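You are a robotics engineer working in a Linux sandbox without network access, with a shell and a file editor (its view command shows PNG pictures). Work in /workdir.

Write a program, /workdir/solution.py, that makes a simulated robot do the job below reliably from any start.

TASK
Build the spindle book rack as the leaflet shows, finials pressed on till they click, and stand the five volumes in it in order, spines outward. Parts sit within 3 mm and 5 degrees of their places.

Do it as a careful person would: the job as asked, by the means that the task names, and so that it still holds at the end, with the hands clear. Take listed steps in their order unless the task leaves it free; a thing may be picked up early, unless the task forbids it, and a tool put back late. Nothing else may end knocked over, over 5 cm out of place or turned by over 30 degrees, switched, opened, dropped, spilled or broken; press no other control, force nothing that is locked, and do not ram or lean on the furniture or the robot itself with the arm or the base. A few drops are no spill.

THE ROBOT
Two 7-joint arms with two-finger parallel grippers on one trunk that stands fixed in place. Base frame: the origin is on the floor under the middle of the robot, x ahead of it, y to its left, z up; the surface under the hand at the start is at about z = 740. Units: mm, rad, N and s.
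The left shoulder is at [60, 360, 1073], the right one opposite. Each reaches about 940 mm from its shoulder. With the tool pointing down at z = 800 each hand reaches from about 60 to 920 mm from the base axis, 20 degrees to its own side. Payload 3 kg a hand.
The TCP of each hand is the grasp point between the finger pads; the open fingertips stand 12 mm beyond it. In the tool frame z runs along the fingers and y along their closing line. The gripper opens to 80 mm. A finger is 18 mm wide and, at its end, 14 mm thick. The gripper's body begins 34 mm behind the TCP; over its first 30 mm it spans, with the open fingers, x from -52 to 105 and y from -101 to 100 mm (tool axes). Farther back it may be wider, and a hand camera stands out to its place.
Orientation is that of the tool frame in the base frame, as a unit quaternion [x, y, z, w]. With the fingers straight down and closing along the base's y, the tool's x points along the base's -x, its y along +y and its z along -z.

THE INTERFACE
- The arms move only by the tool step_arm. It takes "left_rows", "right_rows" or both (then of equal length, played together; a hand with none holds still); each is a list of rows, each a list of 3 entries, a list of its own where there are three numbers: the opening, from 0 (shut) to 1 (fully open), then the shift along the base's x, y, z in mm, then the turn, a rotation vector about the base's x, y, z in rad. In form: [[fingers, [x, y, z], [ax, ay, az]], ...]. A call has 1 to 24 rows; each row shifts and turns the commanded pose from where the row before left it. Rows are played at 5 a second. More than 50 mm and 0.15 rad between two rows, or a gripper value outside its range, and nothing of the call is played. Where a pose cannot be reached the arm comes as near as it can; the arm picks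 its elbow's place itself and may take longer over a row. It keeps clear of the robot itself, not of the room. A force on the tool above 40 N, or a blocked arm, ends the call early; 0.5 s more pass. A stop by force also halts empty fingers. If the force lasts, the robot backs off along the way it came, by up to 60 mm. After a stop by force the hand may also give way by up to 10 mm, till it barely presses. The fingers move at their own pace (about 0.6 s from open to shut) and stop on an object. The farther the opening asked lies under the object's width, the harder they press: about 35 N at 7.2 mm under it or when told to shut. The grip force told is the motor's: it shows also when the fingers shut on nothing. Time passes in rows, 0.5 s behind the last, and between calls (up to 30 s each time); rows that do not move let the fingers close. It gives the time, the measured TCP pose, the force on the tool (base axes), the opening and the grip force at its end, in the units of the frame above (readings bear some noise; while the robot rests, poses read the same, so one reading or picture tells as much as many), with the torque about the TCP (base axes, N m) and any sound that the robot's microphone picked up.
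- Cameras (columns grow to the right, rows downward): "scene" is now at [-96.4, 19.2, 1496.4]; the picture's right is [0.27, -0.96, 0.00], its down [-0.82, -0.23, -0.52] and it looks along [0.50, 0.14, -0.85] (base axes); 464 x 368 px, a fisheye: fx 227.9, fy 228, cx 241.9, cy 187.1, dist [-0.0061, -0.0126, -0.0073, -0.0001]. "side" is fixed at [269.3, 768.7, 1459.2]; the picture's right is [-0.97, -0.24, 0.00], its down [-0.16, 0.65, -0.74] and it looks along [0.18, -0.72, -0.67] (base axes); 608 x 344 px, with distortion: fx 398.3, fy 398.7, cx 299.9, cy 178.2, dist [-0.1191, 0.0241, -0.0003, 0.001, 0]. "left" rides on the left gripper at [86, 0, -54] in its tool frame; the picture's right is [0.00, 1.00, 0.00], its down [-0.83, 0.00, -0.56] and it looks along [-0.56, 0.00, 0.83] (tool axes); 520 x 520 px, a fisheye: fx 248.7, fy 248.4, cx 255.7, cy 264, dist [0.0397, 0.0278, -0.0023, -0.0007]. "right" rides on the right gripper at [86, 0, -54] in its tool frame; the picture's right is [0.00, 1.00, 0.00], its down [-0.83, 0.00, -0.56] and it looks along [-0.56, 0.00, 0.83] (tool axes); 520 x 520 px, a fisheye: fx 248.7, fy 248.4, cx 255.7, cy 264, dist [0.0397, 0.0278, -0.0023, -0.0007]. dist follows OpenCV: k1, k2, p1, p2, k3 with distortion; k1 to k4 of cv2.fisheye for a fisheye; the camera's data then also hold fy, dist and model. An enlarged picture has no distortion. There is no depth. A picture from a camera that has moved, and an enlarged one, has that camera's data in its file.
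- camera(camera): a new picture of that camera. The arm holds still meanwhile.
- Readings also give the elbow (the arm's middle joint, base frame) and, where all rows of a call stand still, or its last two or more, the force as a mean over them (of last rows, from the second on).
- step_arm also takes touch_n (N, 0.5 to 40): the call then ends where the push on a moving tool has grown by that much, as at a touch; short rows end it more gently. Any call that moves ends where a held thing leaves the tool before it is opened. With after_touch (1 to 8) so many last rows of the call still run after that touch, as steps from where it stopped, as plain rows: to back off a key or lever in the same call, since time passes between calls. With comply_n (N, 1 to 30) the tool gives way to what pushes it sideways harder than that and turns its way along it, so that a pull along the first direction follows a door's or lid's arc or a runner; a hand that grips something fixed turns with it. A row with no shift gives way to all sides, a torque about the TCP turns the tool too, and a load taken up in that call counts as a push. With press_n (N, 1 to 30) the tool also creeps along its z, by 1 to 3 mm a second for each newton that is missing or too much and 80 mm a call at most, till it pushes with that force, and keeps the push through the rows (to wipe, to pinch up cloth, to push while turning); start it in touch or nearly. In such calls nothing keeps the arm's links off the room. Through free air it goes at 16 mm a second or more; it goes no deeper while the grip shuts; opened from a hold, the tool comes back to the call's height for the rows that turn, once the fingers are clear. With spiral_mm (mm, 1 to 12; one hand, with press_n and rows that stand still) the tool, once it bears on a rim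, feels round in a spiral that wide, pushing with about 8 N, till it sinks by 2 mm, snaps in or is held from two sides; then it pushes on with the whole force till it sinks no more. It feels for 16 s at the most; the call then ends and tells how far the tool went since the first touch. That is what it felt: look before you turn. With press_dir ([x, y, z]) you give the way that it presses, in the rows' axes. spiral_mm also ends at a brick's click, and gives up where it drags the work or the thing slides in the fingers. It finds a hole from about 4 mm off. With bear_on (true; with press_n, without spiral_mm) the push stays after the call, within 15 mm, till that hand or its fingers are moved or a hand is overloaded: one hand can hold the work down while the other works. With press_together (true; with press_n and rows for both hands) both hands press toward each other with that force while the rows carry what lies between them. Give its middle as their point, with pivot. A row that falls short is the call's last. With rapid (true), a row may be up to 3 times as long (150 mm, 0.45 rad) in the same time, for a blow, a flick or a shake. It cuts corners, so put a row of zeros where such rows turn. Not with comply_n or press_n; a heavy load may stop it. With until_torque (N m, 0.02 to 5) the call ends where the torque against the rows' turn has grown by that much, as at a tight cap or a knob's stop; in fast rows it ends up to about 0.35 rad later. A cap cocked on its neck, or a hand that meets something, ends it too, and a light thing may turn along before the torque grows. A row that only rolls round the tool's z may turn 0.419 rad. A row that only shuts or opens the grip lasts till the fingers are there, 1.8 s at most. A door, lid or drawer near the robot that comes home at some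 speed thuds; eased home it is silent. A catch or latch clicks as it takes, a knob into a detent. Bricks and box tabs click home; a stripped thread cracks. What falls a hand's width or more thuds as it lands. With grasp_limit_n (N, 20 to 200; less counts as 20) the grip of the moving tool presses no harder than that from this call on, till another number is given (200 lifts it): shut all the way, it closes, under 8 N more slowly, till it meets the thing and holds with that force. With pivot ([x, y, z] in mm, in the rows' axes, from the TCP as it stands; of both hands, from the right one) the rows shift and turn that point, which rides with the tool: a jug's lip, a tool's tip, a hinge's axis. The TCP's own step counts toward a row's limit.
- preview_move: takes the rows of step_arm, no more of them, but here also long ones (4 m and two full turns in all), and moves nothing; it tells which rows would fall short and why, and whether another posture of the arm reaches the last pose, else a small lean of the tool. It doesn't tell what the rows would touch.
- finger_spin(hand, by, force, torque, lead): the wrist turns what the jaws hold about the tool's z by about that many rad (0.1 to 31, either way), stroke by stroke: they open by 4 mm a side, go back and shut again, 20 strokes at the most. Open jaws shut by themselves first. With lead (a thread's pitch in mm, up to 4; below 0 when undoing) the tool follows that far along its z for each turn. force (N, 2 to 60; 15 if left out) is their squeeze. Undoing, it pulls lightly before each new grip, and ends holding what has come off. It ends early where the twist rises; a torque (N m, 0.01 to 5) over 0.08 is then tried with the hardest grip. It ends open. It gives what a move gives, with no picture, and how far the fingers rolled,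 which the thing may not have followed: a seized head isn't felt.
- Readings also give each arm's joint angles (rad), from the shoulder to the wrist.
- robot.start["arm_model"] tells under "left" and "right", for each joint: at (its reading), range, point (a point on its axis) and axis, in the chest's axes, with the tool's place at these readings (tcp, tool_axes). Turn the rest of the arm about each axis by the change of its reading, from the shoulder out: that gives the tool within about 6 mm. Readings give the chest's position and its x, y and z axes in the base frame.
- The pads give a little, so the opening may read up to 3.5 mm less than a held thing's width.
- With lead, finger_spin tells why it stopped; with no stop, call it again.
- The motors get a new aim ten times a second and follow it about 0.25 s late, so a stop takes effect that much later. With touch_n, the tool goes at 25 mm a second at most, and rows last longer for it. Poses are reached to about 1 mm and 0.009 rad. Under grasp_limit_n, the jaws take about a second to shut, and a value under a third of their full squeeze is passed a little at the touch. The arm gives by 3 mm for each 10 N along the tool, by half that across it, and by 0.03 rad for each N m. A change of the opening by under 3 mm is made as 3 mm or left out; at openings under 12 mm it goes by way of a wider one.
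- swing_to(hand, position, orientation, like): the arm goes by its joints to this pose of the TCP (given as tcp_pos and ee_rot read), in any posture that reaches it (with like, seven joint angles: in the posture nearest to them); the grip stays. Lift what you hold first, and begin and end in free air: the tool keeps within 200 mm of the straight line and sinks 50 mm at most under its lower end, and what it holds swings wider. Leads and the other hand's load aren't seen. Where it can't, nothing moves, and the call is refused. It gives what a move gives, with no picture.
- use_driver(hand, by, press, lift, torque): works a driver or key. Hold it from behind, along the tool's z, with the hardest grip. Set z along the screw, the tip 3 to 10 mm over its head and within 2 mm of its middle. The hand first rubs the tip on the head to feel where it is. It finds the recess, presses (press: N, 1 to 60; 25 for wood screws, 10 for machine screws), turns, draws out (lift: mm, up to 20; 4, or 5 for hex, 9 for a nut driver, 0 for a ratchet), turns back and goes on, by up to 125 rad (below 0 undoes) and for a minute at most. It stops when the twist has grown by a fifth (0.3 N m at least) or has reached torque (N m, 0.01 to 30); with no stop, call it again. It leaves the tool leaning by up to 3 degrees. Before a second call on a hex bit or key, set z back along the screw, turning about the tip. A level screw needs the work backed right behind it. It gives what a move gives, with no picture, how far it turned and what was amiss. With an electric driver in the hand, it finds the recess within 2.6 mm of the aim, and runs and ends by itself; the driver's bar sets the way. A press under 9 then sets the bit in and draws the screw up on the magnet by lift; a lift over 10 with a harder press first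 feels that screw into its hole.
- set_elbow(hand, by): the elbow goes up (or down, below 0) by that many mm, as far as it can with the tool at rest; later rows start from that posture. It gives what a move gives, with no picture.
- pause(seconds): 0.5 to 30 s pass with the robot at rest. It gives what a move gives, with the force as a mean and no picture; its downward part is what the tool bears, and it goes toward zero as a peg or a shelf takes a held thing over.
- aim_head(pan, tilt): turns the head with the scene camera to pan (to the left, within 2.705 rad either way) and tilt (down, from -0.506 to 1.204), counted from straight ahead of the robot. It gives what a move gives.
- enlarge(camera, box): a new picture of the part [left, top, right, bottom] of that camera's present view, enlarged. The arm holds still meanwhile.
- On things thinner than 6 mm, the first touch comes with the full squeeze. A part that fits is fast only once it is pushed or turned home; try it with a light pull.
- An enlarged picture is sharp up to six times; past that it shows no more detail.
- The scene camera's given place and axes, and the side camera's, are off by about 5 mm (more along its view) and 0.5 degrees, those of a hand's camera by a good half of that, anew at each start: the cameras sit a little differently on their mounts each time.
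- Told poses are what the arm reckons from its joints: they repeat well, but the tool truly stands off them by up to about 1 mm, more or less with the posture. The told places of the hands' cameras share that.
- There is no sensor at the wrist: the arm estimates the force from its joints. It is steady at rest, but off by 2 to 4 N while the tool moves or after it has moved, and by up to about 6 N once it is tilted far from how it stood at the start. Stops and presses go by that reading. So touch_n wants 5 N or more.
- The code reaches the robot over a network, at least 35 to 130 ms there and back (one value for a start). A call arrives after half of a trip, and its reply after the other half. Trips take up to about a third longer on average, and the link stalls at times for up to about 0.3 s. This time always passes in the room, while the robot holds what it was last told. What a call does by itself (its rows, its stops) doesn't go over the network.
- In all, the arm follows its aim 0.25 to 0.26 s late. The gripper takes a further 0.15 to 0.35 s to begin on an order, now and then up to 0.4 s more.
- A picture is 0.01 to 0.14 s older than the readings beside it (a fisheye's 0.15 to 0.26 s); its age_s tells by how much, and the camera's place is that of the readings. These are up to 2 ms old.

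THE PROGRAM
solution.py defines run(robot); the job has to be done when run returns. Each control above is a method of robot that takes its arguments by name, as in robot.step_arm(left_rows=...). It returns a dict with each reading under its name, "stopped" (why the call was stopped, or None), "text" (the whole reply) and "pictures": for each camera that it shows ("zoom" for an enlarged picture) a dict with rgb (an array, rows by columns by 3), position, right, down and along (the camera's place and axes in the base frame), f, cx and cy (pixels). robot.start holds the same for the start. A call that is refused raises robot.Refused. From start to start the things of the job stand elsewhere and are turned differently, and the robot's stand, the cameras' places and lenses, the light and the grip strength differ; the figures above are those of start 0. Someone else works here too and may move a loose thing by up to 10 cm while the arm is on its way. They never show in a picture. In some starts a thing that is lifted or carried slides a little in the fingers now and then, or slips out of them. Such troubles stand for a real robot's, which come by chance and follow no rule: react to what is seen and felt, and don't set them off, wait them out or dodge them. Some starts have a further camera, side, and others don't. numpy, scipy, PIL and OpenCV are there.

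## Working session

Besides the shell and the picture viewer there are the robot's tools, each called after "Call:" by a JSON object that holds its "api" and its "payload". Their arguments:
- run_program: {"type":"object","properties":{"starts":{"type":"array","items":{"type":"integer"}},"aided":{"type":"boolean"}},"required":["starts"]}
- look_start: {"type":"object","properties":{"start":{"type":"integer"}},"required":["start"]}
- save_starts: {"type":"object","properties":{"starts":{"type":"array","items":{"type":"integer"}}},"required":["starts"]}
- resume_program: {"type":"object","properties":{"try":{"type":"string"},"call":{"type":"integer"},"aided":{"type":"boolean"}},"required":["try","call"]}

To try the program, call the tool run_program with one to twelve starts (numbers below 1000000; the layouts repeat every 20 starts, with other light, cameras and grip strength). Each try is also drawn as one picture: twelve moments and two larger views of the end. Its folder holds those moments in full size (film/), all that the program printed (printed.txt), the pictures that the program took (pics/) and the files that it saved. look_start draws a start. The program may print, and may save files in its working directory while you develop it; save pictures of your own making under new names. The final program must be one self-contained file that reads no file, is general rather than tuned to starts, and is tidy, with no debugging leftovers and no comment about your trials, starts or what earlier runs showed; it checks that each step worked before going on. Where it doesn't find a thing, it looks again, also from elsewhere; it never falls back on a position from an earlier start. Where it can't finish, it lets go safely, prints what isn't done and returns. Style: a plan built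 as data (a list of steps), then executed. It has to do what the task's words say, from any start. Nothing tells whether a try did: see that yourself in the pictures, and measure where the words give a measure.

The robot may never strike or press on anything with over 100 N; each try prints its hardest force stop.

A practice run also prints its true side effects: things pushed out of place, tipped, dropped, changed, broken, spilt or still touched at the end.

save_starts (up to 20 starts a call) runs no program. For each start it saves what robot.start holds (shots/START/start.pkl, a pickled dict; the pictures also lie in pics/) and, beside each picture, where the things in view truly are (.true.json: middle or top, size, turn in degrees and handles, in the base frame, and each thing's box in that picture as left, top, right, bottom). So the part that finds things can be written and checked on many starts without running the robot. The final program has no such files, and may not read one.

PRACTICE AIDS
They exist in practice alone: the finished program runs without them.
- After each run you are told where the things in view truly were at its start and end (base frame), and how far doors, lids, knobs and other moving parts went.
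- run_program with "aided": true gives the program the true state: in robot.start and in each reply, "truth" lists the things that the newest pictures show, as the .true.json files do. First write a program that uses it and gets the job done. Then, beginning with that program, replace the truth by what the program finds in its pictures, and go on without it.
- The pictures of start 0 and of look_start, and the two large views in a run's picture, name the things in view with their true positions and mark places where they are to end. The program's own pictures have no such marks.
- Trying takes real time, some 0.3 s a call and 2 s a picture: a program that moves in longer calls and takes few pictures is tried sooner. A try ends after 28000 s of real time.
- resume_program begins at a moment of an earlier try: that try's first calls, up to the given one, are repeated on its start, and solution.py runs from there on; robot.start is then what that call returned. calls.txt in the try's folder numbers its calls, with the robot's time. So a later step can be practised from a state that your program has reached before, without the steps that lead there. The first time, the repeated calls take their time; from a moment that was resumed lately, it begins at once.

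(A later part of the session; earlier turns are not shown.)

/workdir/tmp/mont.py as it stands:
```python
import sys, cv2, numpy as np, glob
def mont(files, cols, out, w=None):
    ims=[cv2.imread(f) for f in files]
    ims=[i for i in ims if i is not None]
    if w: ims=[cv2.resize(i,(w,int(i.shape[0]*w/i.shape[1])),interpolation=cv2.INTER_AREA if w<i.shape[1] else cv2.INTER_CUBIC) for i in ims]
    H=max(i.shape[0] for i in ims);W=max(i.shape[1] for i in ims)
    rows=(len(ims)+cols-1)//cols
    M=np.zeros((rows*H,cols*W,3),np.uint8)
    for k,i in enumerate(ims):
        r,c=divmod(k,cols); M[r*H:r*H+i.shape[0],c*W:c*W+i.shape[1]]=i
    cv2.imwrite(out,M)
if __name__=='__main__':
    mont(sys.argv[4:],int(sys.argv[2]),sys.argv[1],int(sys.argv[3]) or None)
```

```bash
cd /workdir; cat dev/src/32_fit.py dev/src/34_scan.py dev/src/40_arm.py dev/src/45_hand.py
```

```text
def edge_steps(view, spots, normals, contrasts, reach, keep=6):
    """The strongest steps in colour across each edge: how far out they lie (pixels) and their weights."""
    half = int(np.clip(reach.max(), 6, 70))
    offsets = np.arange(-half - 2, half + 3)
    line = spots[:, None] + offsets[:, None] * normals[:, None]
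    along = normals[:, None, ::-1] * (1, -1)
    colours = np.mean([view.sample(line + aside * along) for aside in (-2, 0, 2)], 0)
    steps = colours[:, :-2] - colours[:, 2:]
    size = length(steps * (1, 2, 2))
    known = contrasts.any(1)[:, None]
    score = np.where(known, np.maximum(np.einsum("nki,ni->nk", steps, contrasts), 0) + 0.25 * size, 0.6 * size)
    before, peak, after = score[:, :-2], score[:, 1:-1], score[:, 2:]
    places = offsets[2:-2] + np.clip(0.5 * (before - after) / np.minimum(before - 2 * peak + after, -1e-6), -0.5, 0.5)
    weights = peak ** 2 / (peak ** 2 + 0.09 ** 2) * (0.6 + 0.4 * np.minimum(peak / 0.4, 1))
    weights *= (peak >= before) & (peak > after) & (np.abs(places) < reach[:, None])
    order = np.argsort(-weights, 1)[:, :keep]
    return np.take_along_axis(places, order, 1), np.take_along_axis(weights, order, 1)


def gather(staging, guess, spread):
    """For every edge that shows: how the unknowns move it, the steps found near it, and how big a mm is there."""
    sightings = staging(guess * spread)
    nudged = [staging((guess + 0.01 * e) * spread) for e in np.eye(len(spread))]
    found = []
    for k, (view, shape, pose, screens) in enumerate(sightings):
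        edges = shape.outline(where(inverse(pose)))
        local = moved(edges, pose)
        points = apply(view.pose, local[:, 0])
        shown = view.covers(points) & ~screens.hide(points, view.eye)
        shown &= length(np.cross(local[:, 1], unit(local[:, 0]))) > 0.25
        if shown.sum() >= 4:
            edges, local = edges[shown], local[shown]
            spots = pixels(view.lens, local[:, 0])
            normals = unit(pixels(view.lens, local[:, 0] + 0.1 * local[:, 1]) - spots)[:, ::-1] * (1, -1)
            outward = pixels(view.lens, local[:, 0] + 0.1 * local[:, 2]) - spots
            normals *= np.where((normals * outward).sum(1) < 0, -1, 1)[:, None]
            slopes = np.stack([((pixels(view.lens, apply(other[k][2], edges[:, 0])) - spots) * normals).sum(1) * 100
                               for other in nudged], 1)
            found.append((view, spots, normals, edges[:, 5], slopes, view.lens["f"] / length(local[:, 0])))
    return found


def adjust(staging, spread):
    """The unknowns that best lay the staged shapes' edges on the pictures, and the share of the edges that are then
    met. staging(unknowns) lists (view, shape, its pose in the camera's frame, what may hide it);
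    spread tells how far each unknown is likely to lie from 0."""
    guess, support = np.zeros(len(spread)), 0.0
    for width, tries in ((1.0, 700), (0.25, 60)):
        found = gather(staging, guess, spread)
        if not found:
            break
        steps = [edge_steps(view, spots, normals, contrasts, 2.6 * width * length(slopes) + 4)
                 for view, spots, normals, contrasts, slopes, _ in found]
        places, weights = (np.concatenate(part).astype(np.float32) for part in zip(*steps))
        contrasts, slopes, scales = (np.concatenate([f[k] for f in found]) for k in (3, 4, 5))
        fine = np.maximum(0.7, 0.3 * scales)
        trust = min(0.5, 40 * len(found) / len(places))

        def meet(changes, blur):
            misses = places - (changes @ slopes.T).astype(np.float32)[..., None]
            return misses, weights * np.exp(-0.5 * (misses / blur[:, None].astype(np.float32)) ** 2)

        def merit(changes, blur):
            met = meet(changes, blur)[1].max(-1)
            return trust * np.log(met + 0.15).sum(1) - 0.5 * ((guess + changes) ** 2).sum(1)

        changes = np.random.default_rng(0).normal(0, width, (tries, len(spread))) * (np.arange(tries) > 0)[:, None]
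        rough = np.hypot(fine, 0.2 * width * length(slopes))
        changes = changes[np.argsort(-merit(changes, rough))[:8]]
        for share in (1, 1, 0.7, 0.7, 0.45, 0.45, 0.25, 0.25, 0.1, 0.1, 0, 0, 0):
            blur = fine + share * (rough - fine)
            misses, met = meet(changes, blur)
            met = trust * met / (met.sum(-1, keepdims=True) + 0.15) / blur[:, None] ** 2
            system = np.einsum("sn,ni,nj->sij", met.sum(-1), slopes, slopes, optimize=True) + np.eye(len(spread))
            changes += np.linalg.solve(system, ((met * misses).sum(-1) @ slopes - guess - changes)[..., None])[..., 0]
        change = changes[np.argmax(merit(changes, fine))]
        guess = guess + change
        known = contrasts.any(1)
        support = float(meet(change[None], 2 * fine)[1].max(-1)[0, known].sum() / max(known.sum(), 12))
    return guess * spread, support


@dataclass
class Match:
    """A pose for a shape, and the share of its edges that the pictures bear out."""
    pose: np.ndarray
    support: float


def best(matches):
    return max(matches, key=lambda match: match.support, default=Match(np.eye(4), 0.0))


def fit(shape, pose, views, spread, screens=Boxes()):
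    """Moves a shape onto what the views show. spread holds its doubt: mm along, and degrees about, its own axes."""
    spread = np.r_[spread[:3], np.radians(spread[3:])]
    free = np.eye(6)[spread > 0]
    cameras = [(view, inverse(view.pose) @ pose, view.blinds + screens) for view in views]

    def staging(unknowns):
        change = nudge(unknowns @ free)
        return [(view, shape, seen @ change, hiding) for view, seen, hiding in cameras]

    unknowns, support = adjust(staging, spread[spread > 0])
    return Match(pose @ nudge(unknowns @ free), support)


def layers(shape):
    """A shape's outline as it shows from above, sorted into level layers of one contrast each."""
    edges = [e for e in shape.outline(np.array([1.0, 1.0, 1e4])) if e[5].any() and abs(e[1, 2]) < 0.8]
    for axis, profile, contrast in shape.turned:
        if axis[2, 2] > 0.9 and profile[-1][0] - profile[0][0] > 20:
            heights, radii = np.transpose(profile)
            for z in np.arange(heights[0] + 4, heights[-1], 12):
                edges += list(moved(patch(circle(np.interp(z, heights, radii), sides=8), z, contrast, 99), axis))
    groups = {}
    for e in edges:
        groups.setdefault((round(e[0, 2] / 6), *e[5]), []).append(e)
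    return [np.array(group) for group in groups.values() if len(group) >= 0.04 * len(edges)]


def slope_field(views, points, contrast):
    """How a colour rises over a level grid of points, as complex numbers up to size 1, averaged over the views."""
    total, weights = 0, 0.1
    for view in views:
        level = (view.colour(points) @ contrast).astype(np.float32)
        slope = (cv2.Sobel(level, cv2.CV_32F, 0, 1) + 1j * cv2.Sobel(level, cv2.CV_32F, 1, 0)) / 4
        some = points[::3, ::3]
        weight = view.shows(some) * (350 / length(some - view.eye)) ** 2
        weight = cv2.resize(weight, level.shape[::-1])
        total, weights = total + weight * slope / np.hypot(np.abs(slope), 0.2), weights + weight
    return total / weights


def scan(shape, views, low, high, period=360.0, count=6, foot=TABLE, cell=3.0):
    """The likeliest upright poses of a shape between the corners low and high, best first."""
    groups = layers(shape)
    radius = max(length(group[:, 0, :2]).max() for group in groups)
    origin = np.subtract(low[:2], radius)
    size = [cv2.getOptimalDFTSize(int((high[k] - low[k] + 2 * radius) / cell) + 1) for k in (0, 1)]
    grid = origin + cell * np.moveaxis(np.indices(size), 0, -1)
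    spectra = [fft.fft2(slope_field(views, np.dstack([grid, np.full(size, foot + group[:, 0, 2].mean())]),
                                    group[0, 5]).astype(np.complex64)) for group in groups]
    yaws = np.arange(0, period, min(20, np.degrees(1.8 * cell / radius)))
    top, top_yaw = np.full(size, -1.0), np.zeros(size)
    for yaw in yaws:
        product = 0
        for group, spectrum in zip(groups, spectra):
            edges = moved(group, turn(Z, yaw))
            template = np.zeros(size, np.complex64)
            np.add.at(template, tuple(np.round(edges[:, 0, :2] / cell).astype(int).T), -unit(edges[:, 2, :2]) @ (1, 1j))
            product = product + spectrum * fft.fft2(template).conj()
        score = fft.ifft2(product).real / sum(map(len, groups))
        top_yaw[score > top] = yaw
        top = np.maximum(top, score)
    top[((grid < low[:2]) | (grid > high[:2])).any(-1)] = -1
    found = []
    for _ in range(count):
        peak = np.unravel_index(np.argmax(top), size)
        found.append(Match(flat(*grid[peak], foot, top_yaw[peak]), float(top[peak])))
        top[length(grid - grid[peak]) < 15] = -1
    return found


# ---------------------------------------------------------------- the arms

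PALM = Boxes.spanning(
    (-20, 20, -101, 101, -112, -34),
    (-52, 32, -18, 18, -100, -46),
    (30, 84, -6, 6, -102, -68),
    (-45, 45, -97, 97, -160, -112),
) + Boxes([shift(92, 0, -68) @ turn(Y, -34)], [(12.5, 17, 12.5)])


def fingers(gap):
    spans = [(-9, 9, 0, 14.5, -7, 12), (-10, 10, 4, 21, -15, -7), (-10.5, 10.5, 9, 27.5, -34, -15)]
    return Boxes.spanning(*[(x0, x1, side * (gap / 2 + y0), side * (gap / 2 + y1), z0, z1)
                            for side in (-1, 1) for x0, x1, y0, y1, z0, z1 in spans])


class Kinematics:
    """The joints of one arm, for finding out beforehand which poses it can take."""

    def __init__(self, model, chest):
        self.zero = np.array(model["at"])
        self.low, self.high = np.array(model["range"]).T
        self.points = np.array(model["point"]) + chest
        self.axes = unit(np.array(model["axis"]))
        self.tool = frame(np.array(model["tcp"]) + chest,
                          Rotation.from_matrix(np.array(model["tool_axes"]).T).as_matrix())
        self.shoulder = self.points[0]
        self.rest = np.array([0.0, 0.3, 0.0, 1.9, 0.0, 0.94, 0.0])
        self.side = float(np.sign(self.shoulder[1]))

    def forward(self, angles):
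        """Tool poses, and a point on and the direction of each joint's axis."""
        moved = np.tile(np.eye(4), (len(angles), 1, 1))
        points, axes = [], []
        for j in range(7):
            points.append(moved[:, :3, :3] @ self.points[j] + moved[:, :3, 3])
            axes.append(moved[:, :3, :3] @ self.axes[j])
            joint = np.tile(np.eye(4), (len(angles), 1, 1))
            joint[:, :3, :3] = spin(np.outer(angles[:, j] - self.zero[j], self.axes[j]))
            joint[:, :3, 3] = self.points[j] - joint[:, :3, :3] @ self.points[j]
            moved = moved @ joint
        return moved @ self.tool, np.stack(points, 1), np.stack(axes, 1)

    def split(self, poses):
        """Each pose's bearing from the shoulder, its yaw within the wrist's range, and its lean."""
        offset = poses[..., :3, 3] - self.shoulder
        bearing = np.degrees(np.arctan2(offset[..., 1], offset[..., 0]))
        upright = poses[..., :3, :3] @ DOWN[:3, :3].T
        yaw = np.degrees(np.arctan2(upright[..., 1, 0] - upright[..., 0, 1], upright[..., 0, 0] + upright[..., 1, 1]))
        middle = bearing + self.side * np.degrees(self.low[6] + self.high[6]) / 2
        yaw = middle + wrap(yaw - middle)
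        return bearing, yaw, rotvec(spin(np.multiply.outer(-np.radians(yaw), Z)) @ upright)

    def solve(self, poses):
        """Joint angles with the elbow up, and how far they stay from their limits (under 0: out of reach)."""
        poses = np.reshape(poses, (-1, 4, 4))
        bearing, yaw, _ = self.split(poses)
        angles = np.tile(self.rest, (len(poses), 1))
        angles[:, 0] = -self.side * np.radians(bearing)
        angles[:, 6] = self.side * np.radians(yaw - bearing)
        weights = np.array([1, 1, 0.35, 1, 1, 1, 1])
        for step in range(30):
            tool, points, axes = self.forward(angles)
            error = np.concatenate([(poses[:, :3, 3] - tool[:, :3, 3]) / 300,
                                    rotvec(poses[:, :3, :3] @ tool[:, :3, :3].swapaxes(1, 2))], 1)
            jacobian = np.concatenate([np.cross(axes, tool[:, None, :3, 3] - points) / 300, axes], 2).swapaxes(1, 2)
            pull = np.zeros_like(angles)
            if step < 20:
                pull[:, 2], pull[:, 4] = -0.4 * angles[:, 2], -0.08 * angles[:, 4]
            weighted = jacobian * weights
            system = weighted @ jacobian.swapaxes(1, 2) + 0.002 * np.eye(6)
            wanted = np.linalg.solve(system, error[..., None] - jacobian @ pull[..., None])
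            change = pull + (weighted.swapaxes(1, 2) @ wanted)[..., 0]
            change *= np.minimum(1, 0.4 / np.maximum(np.abs(change).max(1, keepdims=True), 1e-9))
            angles = np.clip(angles + change, self.low, self.high)
            angles[:, 3] = np.maximum(angles[:, 3], 0.62)
        spare = np.minimum(angles - self.low, self.high - angles)
        spare[:, 3] = np.minimum(spare[:, 3], angles[:, 3] - 0.62)
        return angles, np.where(length(error) < 0.005, spare.min(1), -1.0)

    def link_gaps(self, angles, obstacles):
        """The least gap between the arm's links, taken as balls, and the obstacles."""
        tool, points, axes = self.forward(angles)
        elbow, wrist, back = points[:, 3], points[:, 5], -tool[:, :3, 2]
        balls = [(tool[:, :3, 3] + 185 * back, 52), (tool[:, :3, 3] + 225 * back, 52), (wrist, 62),
                 (wrist + 60 * axes[:, 5], 55), (wrist - 60 * axes[:, 5], 55)]
        balls += [(wrist + share * (elbow - wrist), 85) for share in (0.25, 0.5, 0.75, 1.0)]
        return np.min([obstacles.distances(centre).min(1) - radius for centre, radius in balls], 0)

    def between(self, start, goal, step=25.0):
        """Poses along the straight way from start (left out) to goal, turning as the wrist allows."""
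        _, (yaw0, yaw1), (lean0, lean1) = self.split(np.array([start, goal]))
        turning = np.hypot(np.radians(yaw1 - yaw0), length(lean1 - lean0))
        count = max(1, int(np.ceil(max(distance(start, goal), 280 * turning) / step)))
        poses = [flat(*(where(start) + share * (where(goal) - where(start))), yaw0 + share * (yaw1 - yaw0))
                 @ frame(rotation=spin(lean0 + share * (lean1 - lean0))) @ DOWN
                 for share in np.arange(1, count + 1) / count]
        return poses


class Trouble(Exception):
    """A step did not go as planned."""


class Hand:
    """One arm with its gripper and camera."""

    def __init__(self, robot, name):
        self.robot, self.name = robot, name
        self.kinematics = Kinematics(robot.start["arm_model"][name], np.array(robot.start["chest position"]))
        self.side = self.kinematics.side
        self.home = pointing((300, 480 * self.side, 1080))
        self.read(robot.start)
        self.opening = min(self.gap, 80.0)
        self.lens = robot.start["pictures"][name]
        self.told_mount = inverse(self.pose) @ camera_pose(self.lens)
        self.correction = np.eye(4)  # from the camera's told place to its true one
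        self.load = None  # the thing in the jaws
        self.held = None  # its pose in the tool's frame

    def read(self, reply):
        self.reply = reply
        self.pose = frame(reply[self.name + "_tcp_pos"], Rotation.from_quat(reply[self.name + "_ee_rot"]).as_matrix())
        self.gap = reply[self.name + "_finger_gap"]
        self.force = np.array(reply[self.name + "_contact_force"])
        self.angles = np.array(reply[self.name + "_joint angles"])

    def play(self, poses, **options):
        """Goes through the poses, one a row, counted from where the tool truly is. Gives the reason for a stop."""
        rows = [[self.opening / 80, (where(b) - where(a)).tolist(), rotvec(b[:3, :3] @ a[:3, :3].T).tolist()]
                for a, b in zip([self.pose, *poses], poses)]
        for first in range(0, len(rows), 24):
            self.read(self.robot.step_arm(**{self.name + "_rows": rows[first:first + 24]}, **options))
            if self.reply["stopped"]:
                return self.reply["stopped"]
        return None

    def line(self, goal, step=25.0, **options):
        return self.play(self.kinematics.between(self.pose, goal, step) + [goal], **options)

    def rise(self, by, step=15.0):
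        return self.line(shift(z=by) @ self.pose, step)

    def set_fingers(self, opening, **options):
        self.opening = float(np.clip(opening, 0, 80))
        self.play([self.pose], **options)

    def body(self):
        """The room that the hand takes, with its load, in the tool's frame."""
        body = PALM + fingers(max(self.gap, self.opening))
        return body + self.load.kind.shape.boxes.at(self.held) if self.load else body

    def upright_at(self, position):
        """The pose at this position that points down as steeply as the arm's reach allows."""
        poses = np.array([pointing(position, 0, tilt) for tilt in (0, -10, -20, -30, -40)])
        return poses[np.argmax(self.kinematics.solve(poses)[1] > 0.1)]

    def look(self, points=None):
        """A new picture, enlarged to these points if there are any."""
        if points is None:
            picture = self.robot.camera(camera=self.name)["pictures"][self.name]
        else:
            spots = pixels(self.lens, apply(inverse(self.pose @ self.told_mount @ self.correction), points))
            size = self.lens["rgb"].shape[1::-1]
            middle, half = (spots.max(0) + spots.min(0)) / 2, np.maximum(np.ptp(spots, axis=0) / 2, 40)
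            low = np.clip(middle - half, 0, np.subtract(size, 80))
            box = [*low, *np.clip(middle + half, low + 80, size)]
            picture = self.robot.enlarge(camera=self.name, box=[float(v) for v in box])["pictures"]["zoom"]
        return View(picture, self.correction, (PALM[:1].grown(-1) + fingers(self.gap).grown(0.5)).at(self.pose))
```

```bash
cd /workdir; cat dev/src/50_world.py dev/src/52_survey.py dev/src/55_plan.py dev/src/60_job.py
```

```text
# ---------------------------------------------------------------- what is known of the table

@dataclass(eq=False)
class Thing:
    """A part, where it was last seen, and its seat once it is in the rack."""
    part: str
    pose: np.ndarray
    seat: Seat = None

    @property
    def kind(self):
        return KINDS[self.part]


class World:
    def __init__(self):
        self.rack = None
        self.leaflet = None
        self.things = []
        self.holders = Shape(Boxes())
        self.backdrop = Boxes()
        self.spots = np.zeros((0, 2))

    def seated(self, seat):
        return next((thing for thing in self.things if thing.seat is seat), None)

    def loose(self, part=None):
        return [thing for thing in self.things if not thing.seat and part in (None, thing.part)]

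    def move_rack(self, pose):
        self.rack = pose
        for thing in self.things:
            if thing.seat:
                thing.pose = pose @ thing.seat.pose

    def rack_shape(self):
        return Shape.joined([BASE] + [thing.kind.shape.at(thing.seat.pose) for thing in self.things if thing.seat])

    def solids(self, which, but, rack):
        """The boxes or the cores of all that stands on the table, but for one thing."""
        solids = [getattr(thing.kind.shape, which).at(thing.pose) for thing in self.things
                  if thing is not but and (rack or not thing.seat)]
        if rack and self.rack is not None:
            solids.append(getattr(BASE, which).at(self.rack))
        return sum(solids, getattr(self.holders, which))

    def obstacles(self, but=None, rack=True):
        return self.solids("boxes", but, rack) + self.backdrop

    def screens(self, but=None, rack=True):
        return self.solids("cores", but, rack)

    def before(self, seat, rack=None, spare=None):
        """The world as it will be when this seat's turn comes, with the rack at that pose and one thing spared."""
        world = copy.copy(self)
        world.things = [thing if thing is spare else copy.copy(thing) for thing in self.things]
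        for earlier in SEATS[:SEATS.index(seat)]:
            free = [thing for thing in world.loose(earlier.part) if thing is not spare]
            if free and not world.seated(earlier):
                free[0].seat = earlier
        world.move_rack(self.rack if rack is None else rack)
        return world


# ---------------------------------------------------------------- finding things

SEEN = 0.55  # the support from which on a shape counts as found
WHOLE_TABLE = np.array([(200, -700), (950, 620)])


def around(pose, reach):
    return where(pose)[:2] + np.array([[-reach], [reach]])


def find_rack(world, views, region, doubt=1.0):
    """The rack, as far as it is built, in that region; doubt is how far the cameras' places may be off."""
    shape = world.rack_shape()
    spread = (3 * doubt, 3 * doubt, doubt, 0, 0, 1.5)
    found = best(fit(shape, match.pose @ turned, views, spread, world.screens(rack=False))
                 for match in scan(BASE, views, *region, count=3)
                 for turned in (np.eye(4), shift(0, -16) @ turn(Z, 180), turn(Z, 180)))
    return Match(flat(*where(found.pose)[:2], TABLE, heading(found.pose)), found.support)


def calibrate(hand, rack, base_views, finger_views):
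    """Finds where the hand's camera truly sits, from how it shows the finger pads and the level base."""
    mount = hand.told_mount

    def pads(error):
        return [(view, PADS[side], inverse(error @ mount) @ shift(y=side * gap / 2), Boxes())
                for view, gap in finger_views for side in (-1, 1)]

    offset = shift(*adjust(lambda unknowns: pads(shift(*unknowns)), np.full(3, 3.5))[0])
    poses = []
    for view in base_views:
        view.correct(inverse(mount) @ offset @ mount)
        found = best(fit(BASE, rack @ turned, [view], (5, 5, 1.5, 0, 0, 1.5))
                     for turned in (np.eye(4), shift(0, -16) @ turn(Z, 180), turn(Z, 180)))
        poses.append(flat(*where(found.pose)[:2], TABLE, heading(found.pose)))

    def staging(unknowns):
        error = nudge(unknowns[:6]) @ offset
        return pads(error) + [(view, BASE, inverse(camera_pose(view.lens) @ inverse(mount) @ error @ mount)
                               @ pose @ flat(*own), view.blinds)
                              for view, pose, own in zip(base_views, poses, unknowns[6:].reshape(-1, 4))]

    unknowns, support = adjust(staging, np.r_[[0.7] * 3, [0.006] * 3, [1.5, 1.5, 0.5, 0.4] * len(base_views)])
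    hand.correction = inverse(mount) @ nudge(unknowns[:6]) @ offset @ mount
    return Match(poses[-1] @ flat(*unknowns[-4:] * (1, 1, 0, 1)), support)


def find_backdrop(world, views):
    """The leaflet behind the rack and the wall behind the leaflet."""
    x, y, _ = where(world.rack)
    leaflet = best(fit(LEAFLET, shift(x + dx, y + dy, TABLE), views[:2], (12, 12, 0, 0, 0, 1), world.screens())
                   for dx in range(70, 260, 30) for dy in range(-120, 121, 30))
    leaflet = fit(LEAFLET, leaflet.pose, views, (3, 3, 1, 0, 0, 1), world.screens())
    if leaflet.support < SEEN:
        raise Trouble("the leaflet is not to be seen")
    wall = fit(WALL, leaflet.pose @ shift(100), views, (6, 0, 0, 0, 0, 0), world.screens())
    world.leaflet = leaflet.pose
    world.backdrop = (LEAFLET.boxes.at(leaflet.pose)
                      + WALL.boxes.at(wall.pose if wall.support > SEEN else leaflet.pose @ shift(85)))


def find_holder(world, views, name):
    """Adds a holder to the world, and gives the poses of the parts in it."""
    holder, part, places = HOLDERS[name]
    shape = sum((part.at(place) for place in places), holder)
    found = best(fit(shape, match.pose, views, (3, 3, 0, 0, 0, 2), world.screens())
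                 for match in scan(shape, views, *WHOLE_TABLE, 360 if name == "volume" else 180, 3))
    if found.support < 0.4:
        raise Trouble(f"the {name}s are not to be seen")
    world.holders += holder.at(found.pose)
    return [found.pose @ place for place in places]


def tint(views, points, screens):
    """The redness and yellowness at each of the points, by the views that show it; not a number if none does."""
    shown = np.array([view.shows(points, screens) for view in views])[..., None]
    total = (shown * [view.colour(points)[:, 1:] for view in views]).sum(0)
    return total / np.where(shown.any(0), shown.sum(0), np.nan)


def name_volumes(world, views, poses, table):
    """Tells the volumes at these poses apart by the colours of their covers."""
    screens = sum((BOOK.cores.at(pose) for pose in poses), world.screens())
    cover = np.array([(x, y, z) for x in (-12, 12) for y in range(-40, 41, 20) for z in range(90, 136, 15)]
                     + [(x, -50, z) for x in (-8, 8) for z in range(90, 136, 15)])
    hues = unit(np.array([np.nanmedian(tint(views, apply(pose, cover), screens), 0) for pose in poses]) - table + (0.07, 0.15))
    likeness = hues @ np.array(list(COVERS.values()))[:, 1:].T
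    order = max(itertools.permutations(COVERS), key=lambda order: sum(
        likeness[k, list(COVERS).index(colour)] for k, colour in enumerate(order)))
    return [Thing(colour + " volume", pose) for colour, pose in zip(order, poses)]


def match_loose(world, views, part, pose, but=None):
    """The best fit of a part that lies about there on the table; a finial may point any way."""
    kind = KINDS[part]
    yaws = range(0, 360, 30) if part == "finial" else (0,)
    found = best(fit(kind.shape.at(kind.rest), flat(*where(pose)[:2], TABLE, heading(pose) + yaw), views,
                     (3, 3, 0.7, 0, 0, 10 if part == "finial" else 2), world.screens(but)) for yaw in yaws)
    return Match(found.pose @ kind.rest, found.support)


def find_loose(world, views, part, region, count):
    """Adds up to count more parts of this kind, lying free in the region, to the world."""
    kind = KINDS[part]
    found = []
    for match in scan(kind.shape.at(kind.rest), views, *region, 180 if kind.period == 180 else 360, count + 5):
        if match.support > 0.25 and kind.shape.boxes.gaps(match.pose @ kind.rest, world.obstacles())[0] > -6:
            close = match_loose(world, views, part, match.pose)
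            found.append(Match(close.pose, (2 * close.support + match.support) / 3))
    added = []
    for match in sorted(found, key=lambda match: -match.support):
        if match.support > SEEN and len(added) < count and kind.shape.boxes.gaps(match.pose, world.obstacles())[0] > -4:
            added.append(Thing(part, match.pose))
            world.things.append(added[-1])
    return added


def table_tint(world, views):
    """The table's own redness and yellowness, as it shows before the rack."""
    points = where(world.rack) + [(x, y, 0) for x in range(-220, -90, 12) for y in range(-300, 100, 12)]
    return np.nanmedian(tint(views, points, world.screens()), 0)


def find_spots(world, views, table):
    """A grid of places where the table top goes on for a good way all round."""
    grid = np.moveaxis(np.mgrid[200:950:15, -700:400:15], 0, -1).astype(float)
    points = np.c_[grid.reshape(-1, 2), np.full(grid[..., 0].size, TABLE)]
    wooden = tint(views, points, world.screens())[:, 1] > table[1] - 0.07
    top = (wooden | (world.obstacles().distances(points).min(1) < 20)).reshape(grid.shape[:2]).astype(np.uint8)
    top = cv2.erode(cv2.morphologyEx(top, cv2.MORPH_CLOSE, np.ones((3, 3))), np.ones((7, 7)), borderValue=0)
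    world.spots = grid[::2, ::2][top[::2, ::2] > 0]


# ---------------------------------------------------------------- planning

TAKE_PLAY, LEAVE_PLAY = 14.0, 6.0  # how much wider than the part the jaws stand to take it and to leave it
LOOK_RISE = 40.0
CLEAR_HEIGHTS = (TABLE + 155, TABLE + 200)  # over the rack, and over the books in it


@dataclass
class Way:
    """One way to take a part or to leave it, with the tool's pose for that."""
    cost: float
    hand: Hand = None
    grip: Grip = None
    tool: np.ndarray = None
    target: np.ndarray = None
    release: float = 0.0


NO_WAY = Way(np.inf)


def cheapest(ways):
    return min(ways, key=lambda way: way.cost, default=NO_WAY)


def rate(hand, tools, opening, obstacles, rise=LOOK_RISE):
    """How awkward each of these tool poses is when it is reached from straight above; infinite if it cannot be."""
    shape, tools = tools.shape[:-2], tools.reshape(-1, 4, 4)
    body = PALM + fingers(opening)
    costs = np.where(body.lowest(tools) > TABLE + 1.2, 0.0, np.inf)
    for lift in (0, 20, 50, 90):
        open_ = np.isfinite(costs)
        gaps = body.gaps(shift(z=lift) @ tools[open_], obstacles, 12.0)
        costs[open_] = np.maximum(costs[open_], np.where(gaps > 2, (12 - gaps) ** 2 / 20, np.inf))
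    for lift in (0, rise):
        open_ = np.isfinite(costs)
        if open_.any():
            angles, spare = hand.kinematics.solve(shift(z=lift) @ tools[open_])
            strain = 20 * np.maximum(0.55 - spare, 0) ** 2 + 0.1 * (angles[:, 4] ** 2 + angles[:, 6] ** 2)
            costs[open_] += np.where((spare > 0.1) & (hand.kinematics.link_gaps(angles, obstacles) > 8), strain, np.inf)
    return (costs + length(tools[:, :2, 3] - hand.kinematics.shoulder[:2]) / 400).reshape(shape)


def ways_to_take(world, hand, thing, poses=None, grips=None):
    """For each grip, the best way to take the thing where it is; or, for each of other poses, those ways."""
    kind, grips = thing.kind, grips or thing.kind.grips
    places = np.array([thing.pose] if poses is None else poses)
    turns = kind.turns() if places[0, 2, 2] > 0.7 else np.eye(4)[None]
    tools = places[:, None, None] @ turns @ np.array([grip.pose for grip in grips])[:, None]
    costs = rate(hand, tools, kind.width + TAKE_PLAY, world.obstacles(thing))
    ways = [[Way(cost.min() + grip.cost, hand, grip, tool[cost.argmin()], place)
             for grip, cost, tool in zip(grips, some_costs, some_tools)]
            for place, some_costs, some_tools in zip(places, costs, tools)]
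    return ways[0] if poses is None else ways


def ways_to_seat(world, hand, seat, thing=None, grips=None):
    """For each grip, the best way to let a part down into its seat."""
    kind, grips = KINDS[seat.part], grips or KINDS[seat.part].grips
    targets = world.rack @ seat.pose @ kind.turns()
    lifts = np.array([shift(z=release) for release in kind.releases])
    tools = lifts[:, None] @ targets @ np.array([grip.pose for grip in grips])[:, None, None]
    costs = rate(hand, tools, kind.width + LEAVE_PLAY, world.obstacles(thing), kind.mouth + LOOK_RISE)
    costs += 0.15 * np.array(kind.releases)[:, None]
    best = [np.unravel_index(cost.argmin(), cost.shape) for cost in costs]
    return [Way(cost[i, j], hand, grip, tool[i, j], targets[j], kind.releases[i])
            for grip, cost, tool, (i, j) in zip(grips, costs, tools, best)]


def direct_way(world, hands, thing, seat):
    """The best way to take the thing such that the same grip also seats it."""
    ways = []
    for hand in hands:
        takes = [way for way in ways_to_take(world, hand, thing) if way.cost < np.inf]
        if takes:
            for take, leave in zip(takes, ways_to_seat(world, hand, seat, thing, [way.grip for way in takes])):
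                take.cost += leave.cost
                ways.append(take)
    return cheapest(ways)


def detour(world, later, hands, thing, seat):
    """How to take the thing now and where to leave it, so that in the later world it can be taken and seated."""
    kind = thing.kind
    takes, seatings = [], []
    for hand in hands:
        takes += sorted(ways_to_take(world, hand, thing), key=lambda way: way.cost)[:2]
        seatings += sorted(ways_to_seat(later, hand, seat, thing), key=lambda way: way.cost)[:2]
    takes, seatings = ([way for way in ways if way.cost < np.inf] for ways in (takes, seatings))
    if not (takes and seatings) or kind.rest is None:
        return NO_WAY, NO_WAY
    yaws = np.arange(0, max(kind.period, 180) if kind.rest[2, 2] > 0.7 else 360, 30)
    spots = world.spots[np.argsort(length(world.spots - where(later.rack)[:2] + (220, 0)))]
    poses = np.array([flat(*spot, TABLE, yaw) @ kind.rest for spot in spots for yaw in yaws])
    poses = poses[kind.shape.boxes.gaps(poses, world.obstacles(thing) + later.obstacles(thing)) > 38]
    ends = (poses[:, None] @ np.array([shift(x) for x in kind.shape.boxes.corners()[[-8, -1], 0]]))[..., :2, 3]
    poses = poses[length(ends[:, :, None] - world.spots).min(-1).max(-1) < 30]
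    for first in range(0, len(poses), 120):
        some = poses[first:first + 120]
        onward = np.min([[ways[0].cost + way.cost for ways in ways_to_take(later, way.hand, thing, some, [way.grip])]
                         for way in seatings], 0)
        pairs = [(take.cost + leave.cost + cost, take, leave) for take in takes
                 for (leave,), cost in zip(ways_to_take(world, take.hand, thing, some, [take.grip]), onward)]
        cost, take, leave = min(pairs, key=lambda pair: pair[0])
        if cost < np.inf:
            return take, leave
    return NO_WAY, NO_WAY


def route(hand, goal, obstacles, body, front):
    """Legs of poses from where the hand is to goal: up, across and down; the hand turns well short of x = front."""
    between = hand.kinematics.between

    def raised(pose, height):
        return shift(z=max(0.0, height - body.lowest(pose))) @ pose

    def drawn_back(pose, back):
        return shift(min(0.0, front - back - pose[0, 3])) @ pose

    def free(legs, margins):
        poses = np.array([pose for leg in legs for pose in leg])
        if any((body.gaps(np.array(leg), obstacles) < margin).any() for leg, margin in zip(legs, margins)):
            return False
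        angles, spare = hand.kinematics.solve(poses)
        return spare.min() > 0.02 and hand.kinematics.link_gaps(angles, obstacles).min() > 0

    start = hand.pose
    tight = min(10.0, body.gaps(np.array([start, goal]), obstacles).min() - 1)
    legs = [between(start, goal, 15)]
    if distance(start, goal) < 70 and angle(start, goal) < 25 and free(legs, [tight]):
        return legs
    for margin, back, height in itertools.product((20, 6), (-1000, 130, 200, 270), CLEAR_HEIGHTS):
        over = [raised(start, height), raised(goal, height)]
        stops = [over[0], drawn_back(over[0], back), drawn_back(over[1], back), over[1]]
        across = [raised(pose, height) for a, b in zip(stops, stops[1:]) for pose in between(a, b, 35)]
        legs = [between(start, over[0], 25), across, between(over[1], goal, 20)]
        if free(legs, [min(tight, 0), min(margin, body.gaps(np.array(over), obstacles).min() - 1), min(tight, 0)]):
            return legs
    return None


# ---------------------------------------------------------------- doing the job

class Job:
    def __init__(self, robot):
        self.robot = robot
        self.hands = [Hand(robot, "right"), Hand(robot, "left")]
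        self.world = World()

    # ------------------------------------------------------------ moving

    def travel(self, hand, goal, stop_short=False):
        """Brings the hand to goal by a free way, or to the height of that way above goal."""
        for other in self.hands:
            if other is not hand and distance(other.pose, other.home) > 20:
                self.travel(other, other.home)
        front = self.world.leaflet[0, 3] if self.world.leaflet is not None else np.inf
        legs = route(hand, goal, self.world.obstacles(hand.load), hand.body(), front)
        if legs is None:
            raise Trouble("there is no free way")
        if stop_short:
            legs = legs[:2]
        stopped = hand.play([pose for leg in legs for pose in leg + leg[-1:]])
        if stopped or distance(hand.pose, legs[-1][-1]) > 8:
            raise Trouble(f"the {hand.name} arm did not get there ({stopped})")

    def look_from(self, hand, x, y, z):
        self.travel(hand, hand.upright_at((x, y, z)))
        return hand.look()

    # ------------------------------------------------------------ looking round

    def find_base(self):
        hand = self.hands[0]
        for x, y in ((400, -40), (520, 60), (400, 200), (520, -200)):
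            found = find_rack(self.world, [self.look_from(hand, x, y, 1080)], WHOLE_TABLE, 2.5)
            if found.support > SEEN:
                self.world.rack = found.pose
                return
        raise Trouble("the base is not to be seen")

    def tour(self, hand):
        """Calibrates the hand's camera at the base, and gives views of the hand's side of the table."""
        x, y, _ = where(self.world.rack)
        views, base_views, finger_views = [], [], []
        for dx, dy, z, opening in ((-130, 90, 1000, 80), (-30, 10, 970, 24)):
            hand.set_fingers(opening)
            views.append(self.look_from(hand, x + dx, y + dy * hand.side, z))
            base_views.append(hand.look(BASE.boxes.grown(15).at(self.world.rack).corners()))
            finger_views.append((hand.look(fingers(hand.gap)[::3].grown(8).at(hand.pose).corners()), hand.gap))
        found = calibrate(hand, self.world.rack, base_views, finger_views)
        if found.support < 0.65:
            raise Trouble(f"the {hand.name} camera could not be calibrated")
        self.world.rack = found.pose
        for view in views:
            view.correct(hand.correction)
        hand.set_fingers(80)
        stations = [(-10, 260), (-240, 150)] if hand.side > 0 else [(-10, -250), (-20, -420), (-200, -400), (-240, -150)]
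        return views[::-1] + [self.look_from(hand, x + dx, y + dy, 1020) for dx, dy in stations]

    def survey(self):
        world = self.world = World()
        self.find_base()
        right, left = (self.tour(hand) for hand in self.hands)
        views = right + left
        table = table_tint(world, views)
        for part in ("divider", "spindle"):
            world.things += [Thing(part, pose) for pose in find_holder(world, right, part)]
        world.things += name_volumes(world, left, find_holder(world, left, "volume"), table_tint(world, left))
        find_backdrop(world, right[:3] + left[:2])
        for part in ("long rail", "short rail", "finial"):
            find_loose(world, views, part, WHOLE_TABLE, sum(seat.part == part for seat in SEATS))
        find_spots(world, views, table)
```

```bash
cd /workdir; cat dev/dbg.py dev/t_survey.py dev/d.py dev/w.py; ls runs | tail -5; ls shots/0 shots/0/*
```

```text
# ---- dev instrumentation
import pickle,time,traceback,sys
np.set_printoptions(precision=1,suppress=True,linewidth=170)
LOG=open('log.txt','w')
def log(*a): print(*a,file=LOG,flush=True)
def ps(P): return f'({P[0,3]:.1f},{P[1,3]:.1f},{P[2,3]:.1f}|{heading(P):.1f})'
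def d6(A,B):
    E=inverse(A)@B;return f'd{where(E).round(1).tolist()} r{np.degrees(rotvec(E[:3,:3])).round(1).tolist()}'
NC=[0];TRUTH=[None]
class Spy:
    def __init__(s,r): s.r=r;s.start=r.start;s.Refused=r.Refused
    def __getattr__(s,k):
        f=getattr(s.r,k)
        def g(**kw):
            NC[0]+=1;r=f(**kw)
            if r.get('truth'):TRUTH[0]=r['truth']
            for p in (r.get('pictures') or {}).values(): p['call']=NC[0]
            opts={a:b for a,b in kw.items() if not a.endswith('rows') and a not in('box','camera')}
            if r.get('stopped') or r.get('sound') or 'press_n' in kw: log(f'   #{NC[0]}',k,opts,'STOP',r.get('stopped'),'SOUND',r.get('sound'))
            return r
        return g
def run(robot):
    job=Job(Spy(robot))
    VS=[];_look=Hand.look
    def look(self,points=None):
        v=_look(self,points);VS.append(v);return v
    Hand.look=look
    t=time.time()
    try: job.survey()
    except Exception: traceback.print_exc()
    W=job.world
    print(round(time.time()-t),'rack',ps(W.rack),'leaf',W.leaflet is not None and ps(W.leaflet),len(W.things),len(W.spots))
    pickle.dump(dict(views=[dict(pic=v.lens,pose=v.pose,bp=v.blinds.poses,bh=v.blinds.halves) for v in VS],rack=W.rack,leaflet=W.leaflet,things=[(t.part,t.pose) for t in W.things],spots=W.spots,
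      holders=(W.holders.boxes.poses,W.holders.boxes.halves),backdrop=(W.backdrop.poses,W.backdrop.halves),corr=[h.correction for h in job.hands],start={k:v for k,v in robot.start.items() if k!='text'}),open('survey.pkl','wb'))
import pickle,glob,sys,cv2,numpy as np
exec(''.join(open(f).read() for f in sorted(glob.glob('/workdir/dev/src/*.py'))))
np.set_printoptions(precision=2,suppress=True,linewidth=170)
def datasets():
    for f in sorted(glob.glob('/workdir/runs/01[01]_*/data.pkl')):
        d=pickle.load(open(f,'rb'));d['n']=int(f.split('start')[1].split('/')[0]);yield d
def T(d,n): return [t for t in d['truth'] if t['name']==n]
def tp(t): return flat(*t['centre'][:2],t['foot_top_z'][0],t['yaw'])
def V(x,corr=np.eye(4)): return View(x['pic'],corr,(PALM.grown(-1)[:1]+fingers(x['gap']).grown(.7)).at(x['pose']))
def views(d,tags,hand=None): return [V(x) for x in d['data'] if x['tag'] in tags and hand in(None,x['hand'])]
def mont(ims,out,cols):
    h=max(i.shape[0] for i in ims);w=max(i.shape[1] for i in ims)
    ims=[np.pad(i,((0,h-i.shape[0]),(0,w-i.shape[1]),(0,0))) for i in ims]
    while len(ims)%cols: ims.append(ims[0]*0)
    cv2.imwrite(out,np.vstack([np.hstack(ims[i:i+cols]) for i in range(0,len(ims),cols)]))
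def draw(v,shape,pose,gain=1.5,scale=1,screens=Boxes(),im=None,col=None):
    if im is None:
        im=np.clip(v.lens['rgb'][:,:,::-1]*float(gain),0,255).astype(np.uint8)
        im=cv2.resize(im,None,fx=scale,fy=scale,interpolation=cv2.INTER_CUBIC)
    e=moved(shape.outline(apply(inverse(pose),v.eye)),pose)
    e=e[v.covers(e[:,0])&~(v.blinds+screens).hide(e[:,0],v.eye)]
    for x in e:
        p=(v.project(x[0])+.5)*scale-.5
        cv2.circle(im,tuple((p*8).round().astype(int).tolist()),6,col or((0,255,0) if x[5].any() else(255,255,0)),-1,cv2.LINE_AA,3)
    return im
def residuals(shape,pose,vs,screens=Boxes(),rng=2.0):
    """per shape-edge-point list of (point,out,offset mm along image normal,weight)"""
    out=[]
    for v in vs:
        e=shape.outline(apply(inverse(pose),v.eye));w=moved(e,pose)
        ok=v.covers(w[:,0])&~(v.blinds+screens).hide(w[:,0],v.eye);e,w=e[ok],w[ok]
        if len(e)<2:continue
        s=v.project(w[:,0]);n=unit(v.project(w[:,0]+.1*w[:,1])-s)[:,::-1]*(1,-1)
        o=v.project(w[:,0]+.1*w[:,2])-s;n*=np.where((n*o).sum(1)<0,-1,1)[:,None]
        sc=v.lens['f']/length(w[:,0]-v.eye)
        J=np.stack([((v.project(w[:,0]+.1*pose[:3,k])-s)*n).sum(1)*10/sc for k in range(3)],1)
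        p,wt=edge_steps(v,s,n,e[:,5],rng*sc+1)
        out+=[(e[i],J[i],p[i,0]/sc[i],wt[i,0]) for i in range(len(e))]
    return out
import os
def ortho(v,pose,w,h,res,step=10,gain=1.5):
    """picture on the xy plane of pose; x right, y up"""
    a=(np.arange(int(w/res))+.5)*res-w/2;b=h/2-(np.arange(int(h/res))+.5)*res
    A,B=np.meshgrid(a,b);u=v.project(apply(pose,np.dstack([A,B,A*0]))).astype(np.float32)
    im=cv2.remap(v.lens['rgb'],u,None,cv2.INTER_CUBIC)
    im=np.clip(im[:,:,::-1].astype(float)*gain,0,255).astype(np.uint8).copy()
    for t in np.arange(-(w//2//step)*step,w/2,step):
        x=min(int(round((t+w/2)/res-.5)),im.shape[1]-1);im[::5,max(x,0)]=(255,255,0);cv2.putText(im,f'{t:.0f}',(x+1,10),0,.33,(0,255,255))
    for t in np.arange(-(h//2//step)*step,h/2,step):
        y=min(int(round((h/2-t)/res-.5)),im.shape[0]-1);im[y,::5]=(255,255,0);cv2.putText(im,f'{t:.0f}',(0,y-1),0,.33,(0,255,255))
    return im
def calib0(d,hand):
    B=tp(T(d,'rack base')[0]);vs=views(d,['base','first','over'],hand)
    def st(p):
        P=B@flat(p[6],p[7],0,p[8]);return [(v,BASE,inverse(v.pose@nudge(p[:6]))@P,v.blinds) for v in vs]
    p=adjust(st,np.array([3,3,3,.006,.006,.006,.4,.4,.4]))[0];return nudge(p[:6])
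# offline worlds built from truth
from d import *
WS=pickle.load(open('/workdir/tmp/worlds.pkl','rb'))
class Rob: pass
def world(n):
    w=WS[n];r=Rob();r.start=w['start'];hands=[Hand(r,'right'),Hand(r,'left')];W=World();d=w
    W.rack=tp(T(d,'rack base')[0])
    for t in w['truth']:
        if t['name'] in KINDS:W.things.append(Thing(t['name'],tp(t)@turn(Z,90 if t['name']=='short rail' else 0)))
    W.things.append(Thing('purple volume',W.loose('blue volume')[0].pose@shift(-66)))
    def ground(ts,yaw):
        c=np.mean([where(t.pose) for t in ts],0);return flat(c[0],c[1],740,heading(ts[0].pose)+yaw)
    G=W.loose('yellow volume')[0].pose@shift(0,-68,-6)
    W.holders=HOLDERS['divider'][0].at(ground(W.loose('divider'),0))+HOLDERS['spindle'][0].at(ground(W.loose('spindle'),90))+HOLDERS['volume'][0].at(G)
    sx=np.mean([t.pose[0,3] for t in W.loose('spindle')]);Tx=50*round((sx-590)/50)
    ly=np.mean([t.pose[1,3] for t in W.loose('spindle')])+250
    W.leaflet=flat(631+Tx,ly,740);W.backdrop=LEAFLET.boxes.at(W.leaflet)+WALL.boxes.at(W.leaflet@shift(100))
    k=0
    for P in w['fin']:
        if FINIAL.boxes.gaps(P@ON_ITS_SIDE,W.obstacles())[0]>0: W.things.append(Thing('finial',P@ON_ITS_SIDE))
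    W.spots=np.array([(x,y) for x in np.arange(300+Tx,700+Tx,30) for y in np.arange(-650,ly+200,30)])
    return W,hands
011_start25
011_start32
011_start38
012_start40
012_start51
shots/0/start.pkl

shots/0:
pics
start.pkl

shots/0/pics:
000_left.json
000_left.png
000_left.true.json
000_right.json
000_right.png
000_right.true.json
000_scene.json
000_scene.png
000_scene.true.json
000_side.json
000_side.png
000_side.true.json
```

```bash
cd /workdir; python3 tmp/mont.py tmp/o.png 2 760 start0/pics/000_scene.png start0/pics/000_side.png shots/15/pics/000_scene.png shots/3/pics/000_scene.png; ls runs/012_start40
```

```text
film
film.png
log.txt
pics
printed.txt
solution.py
```

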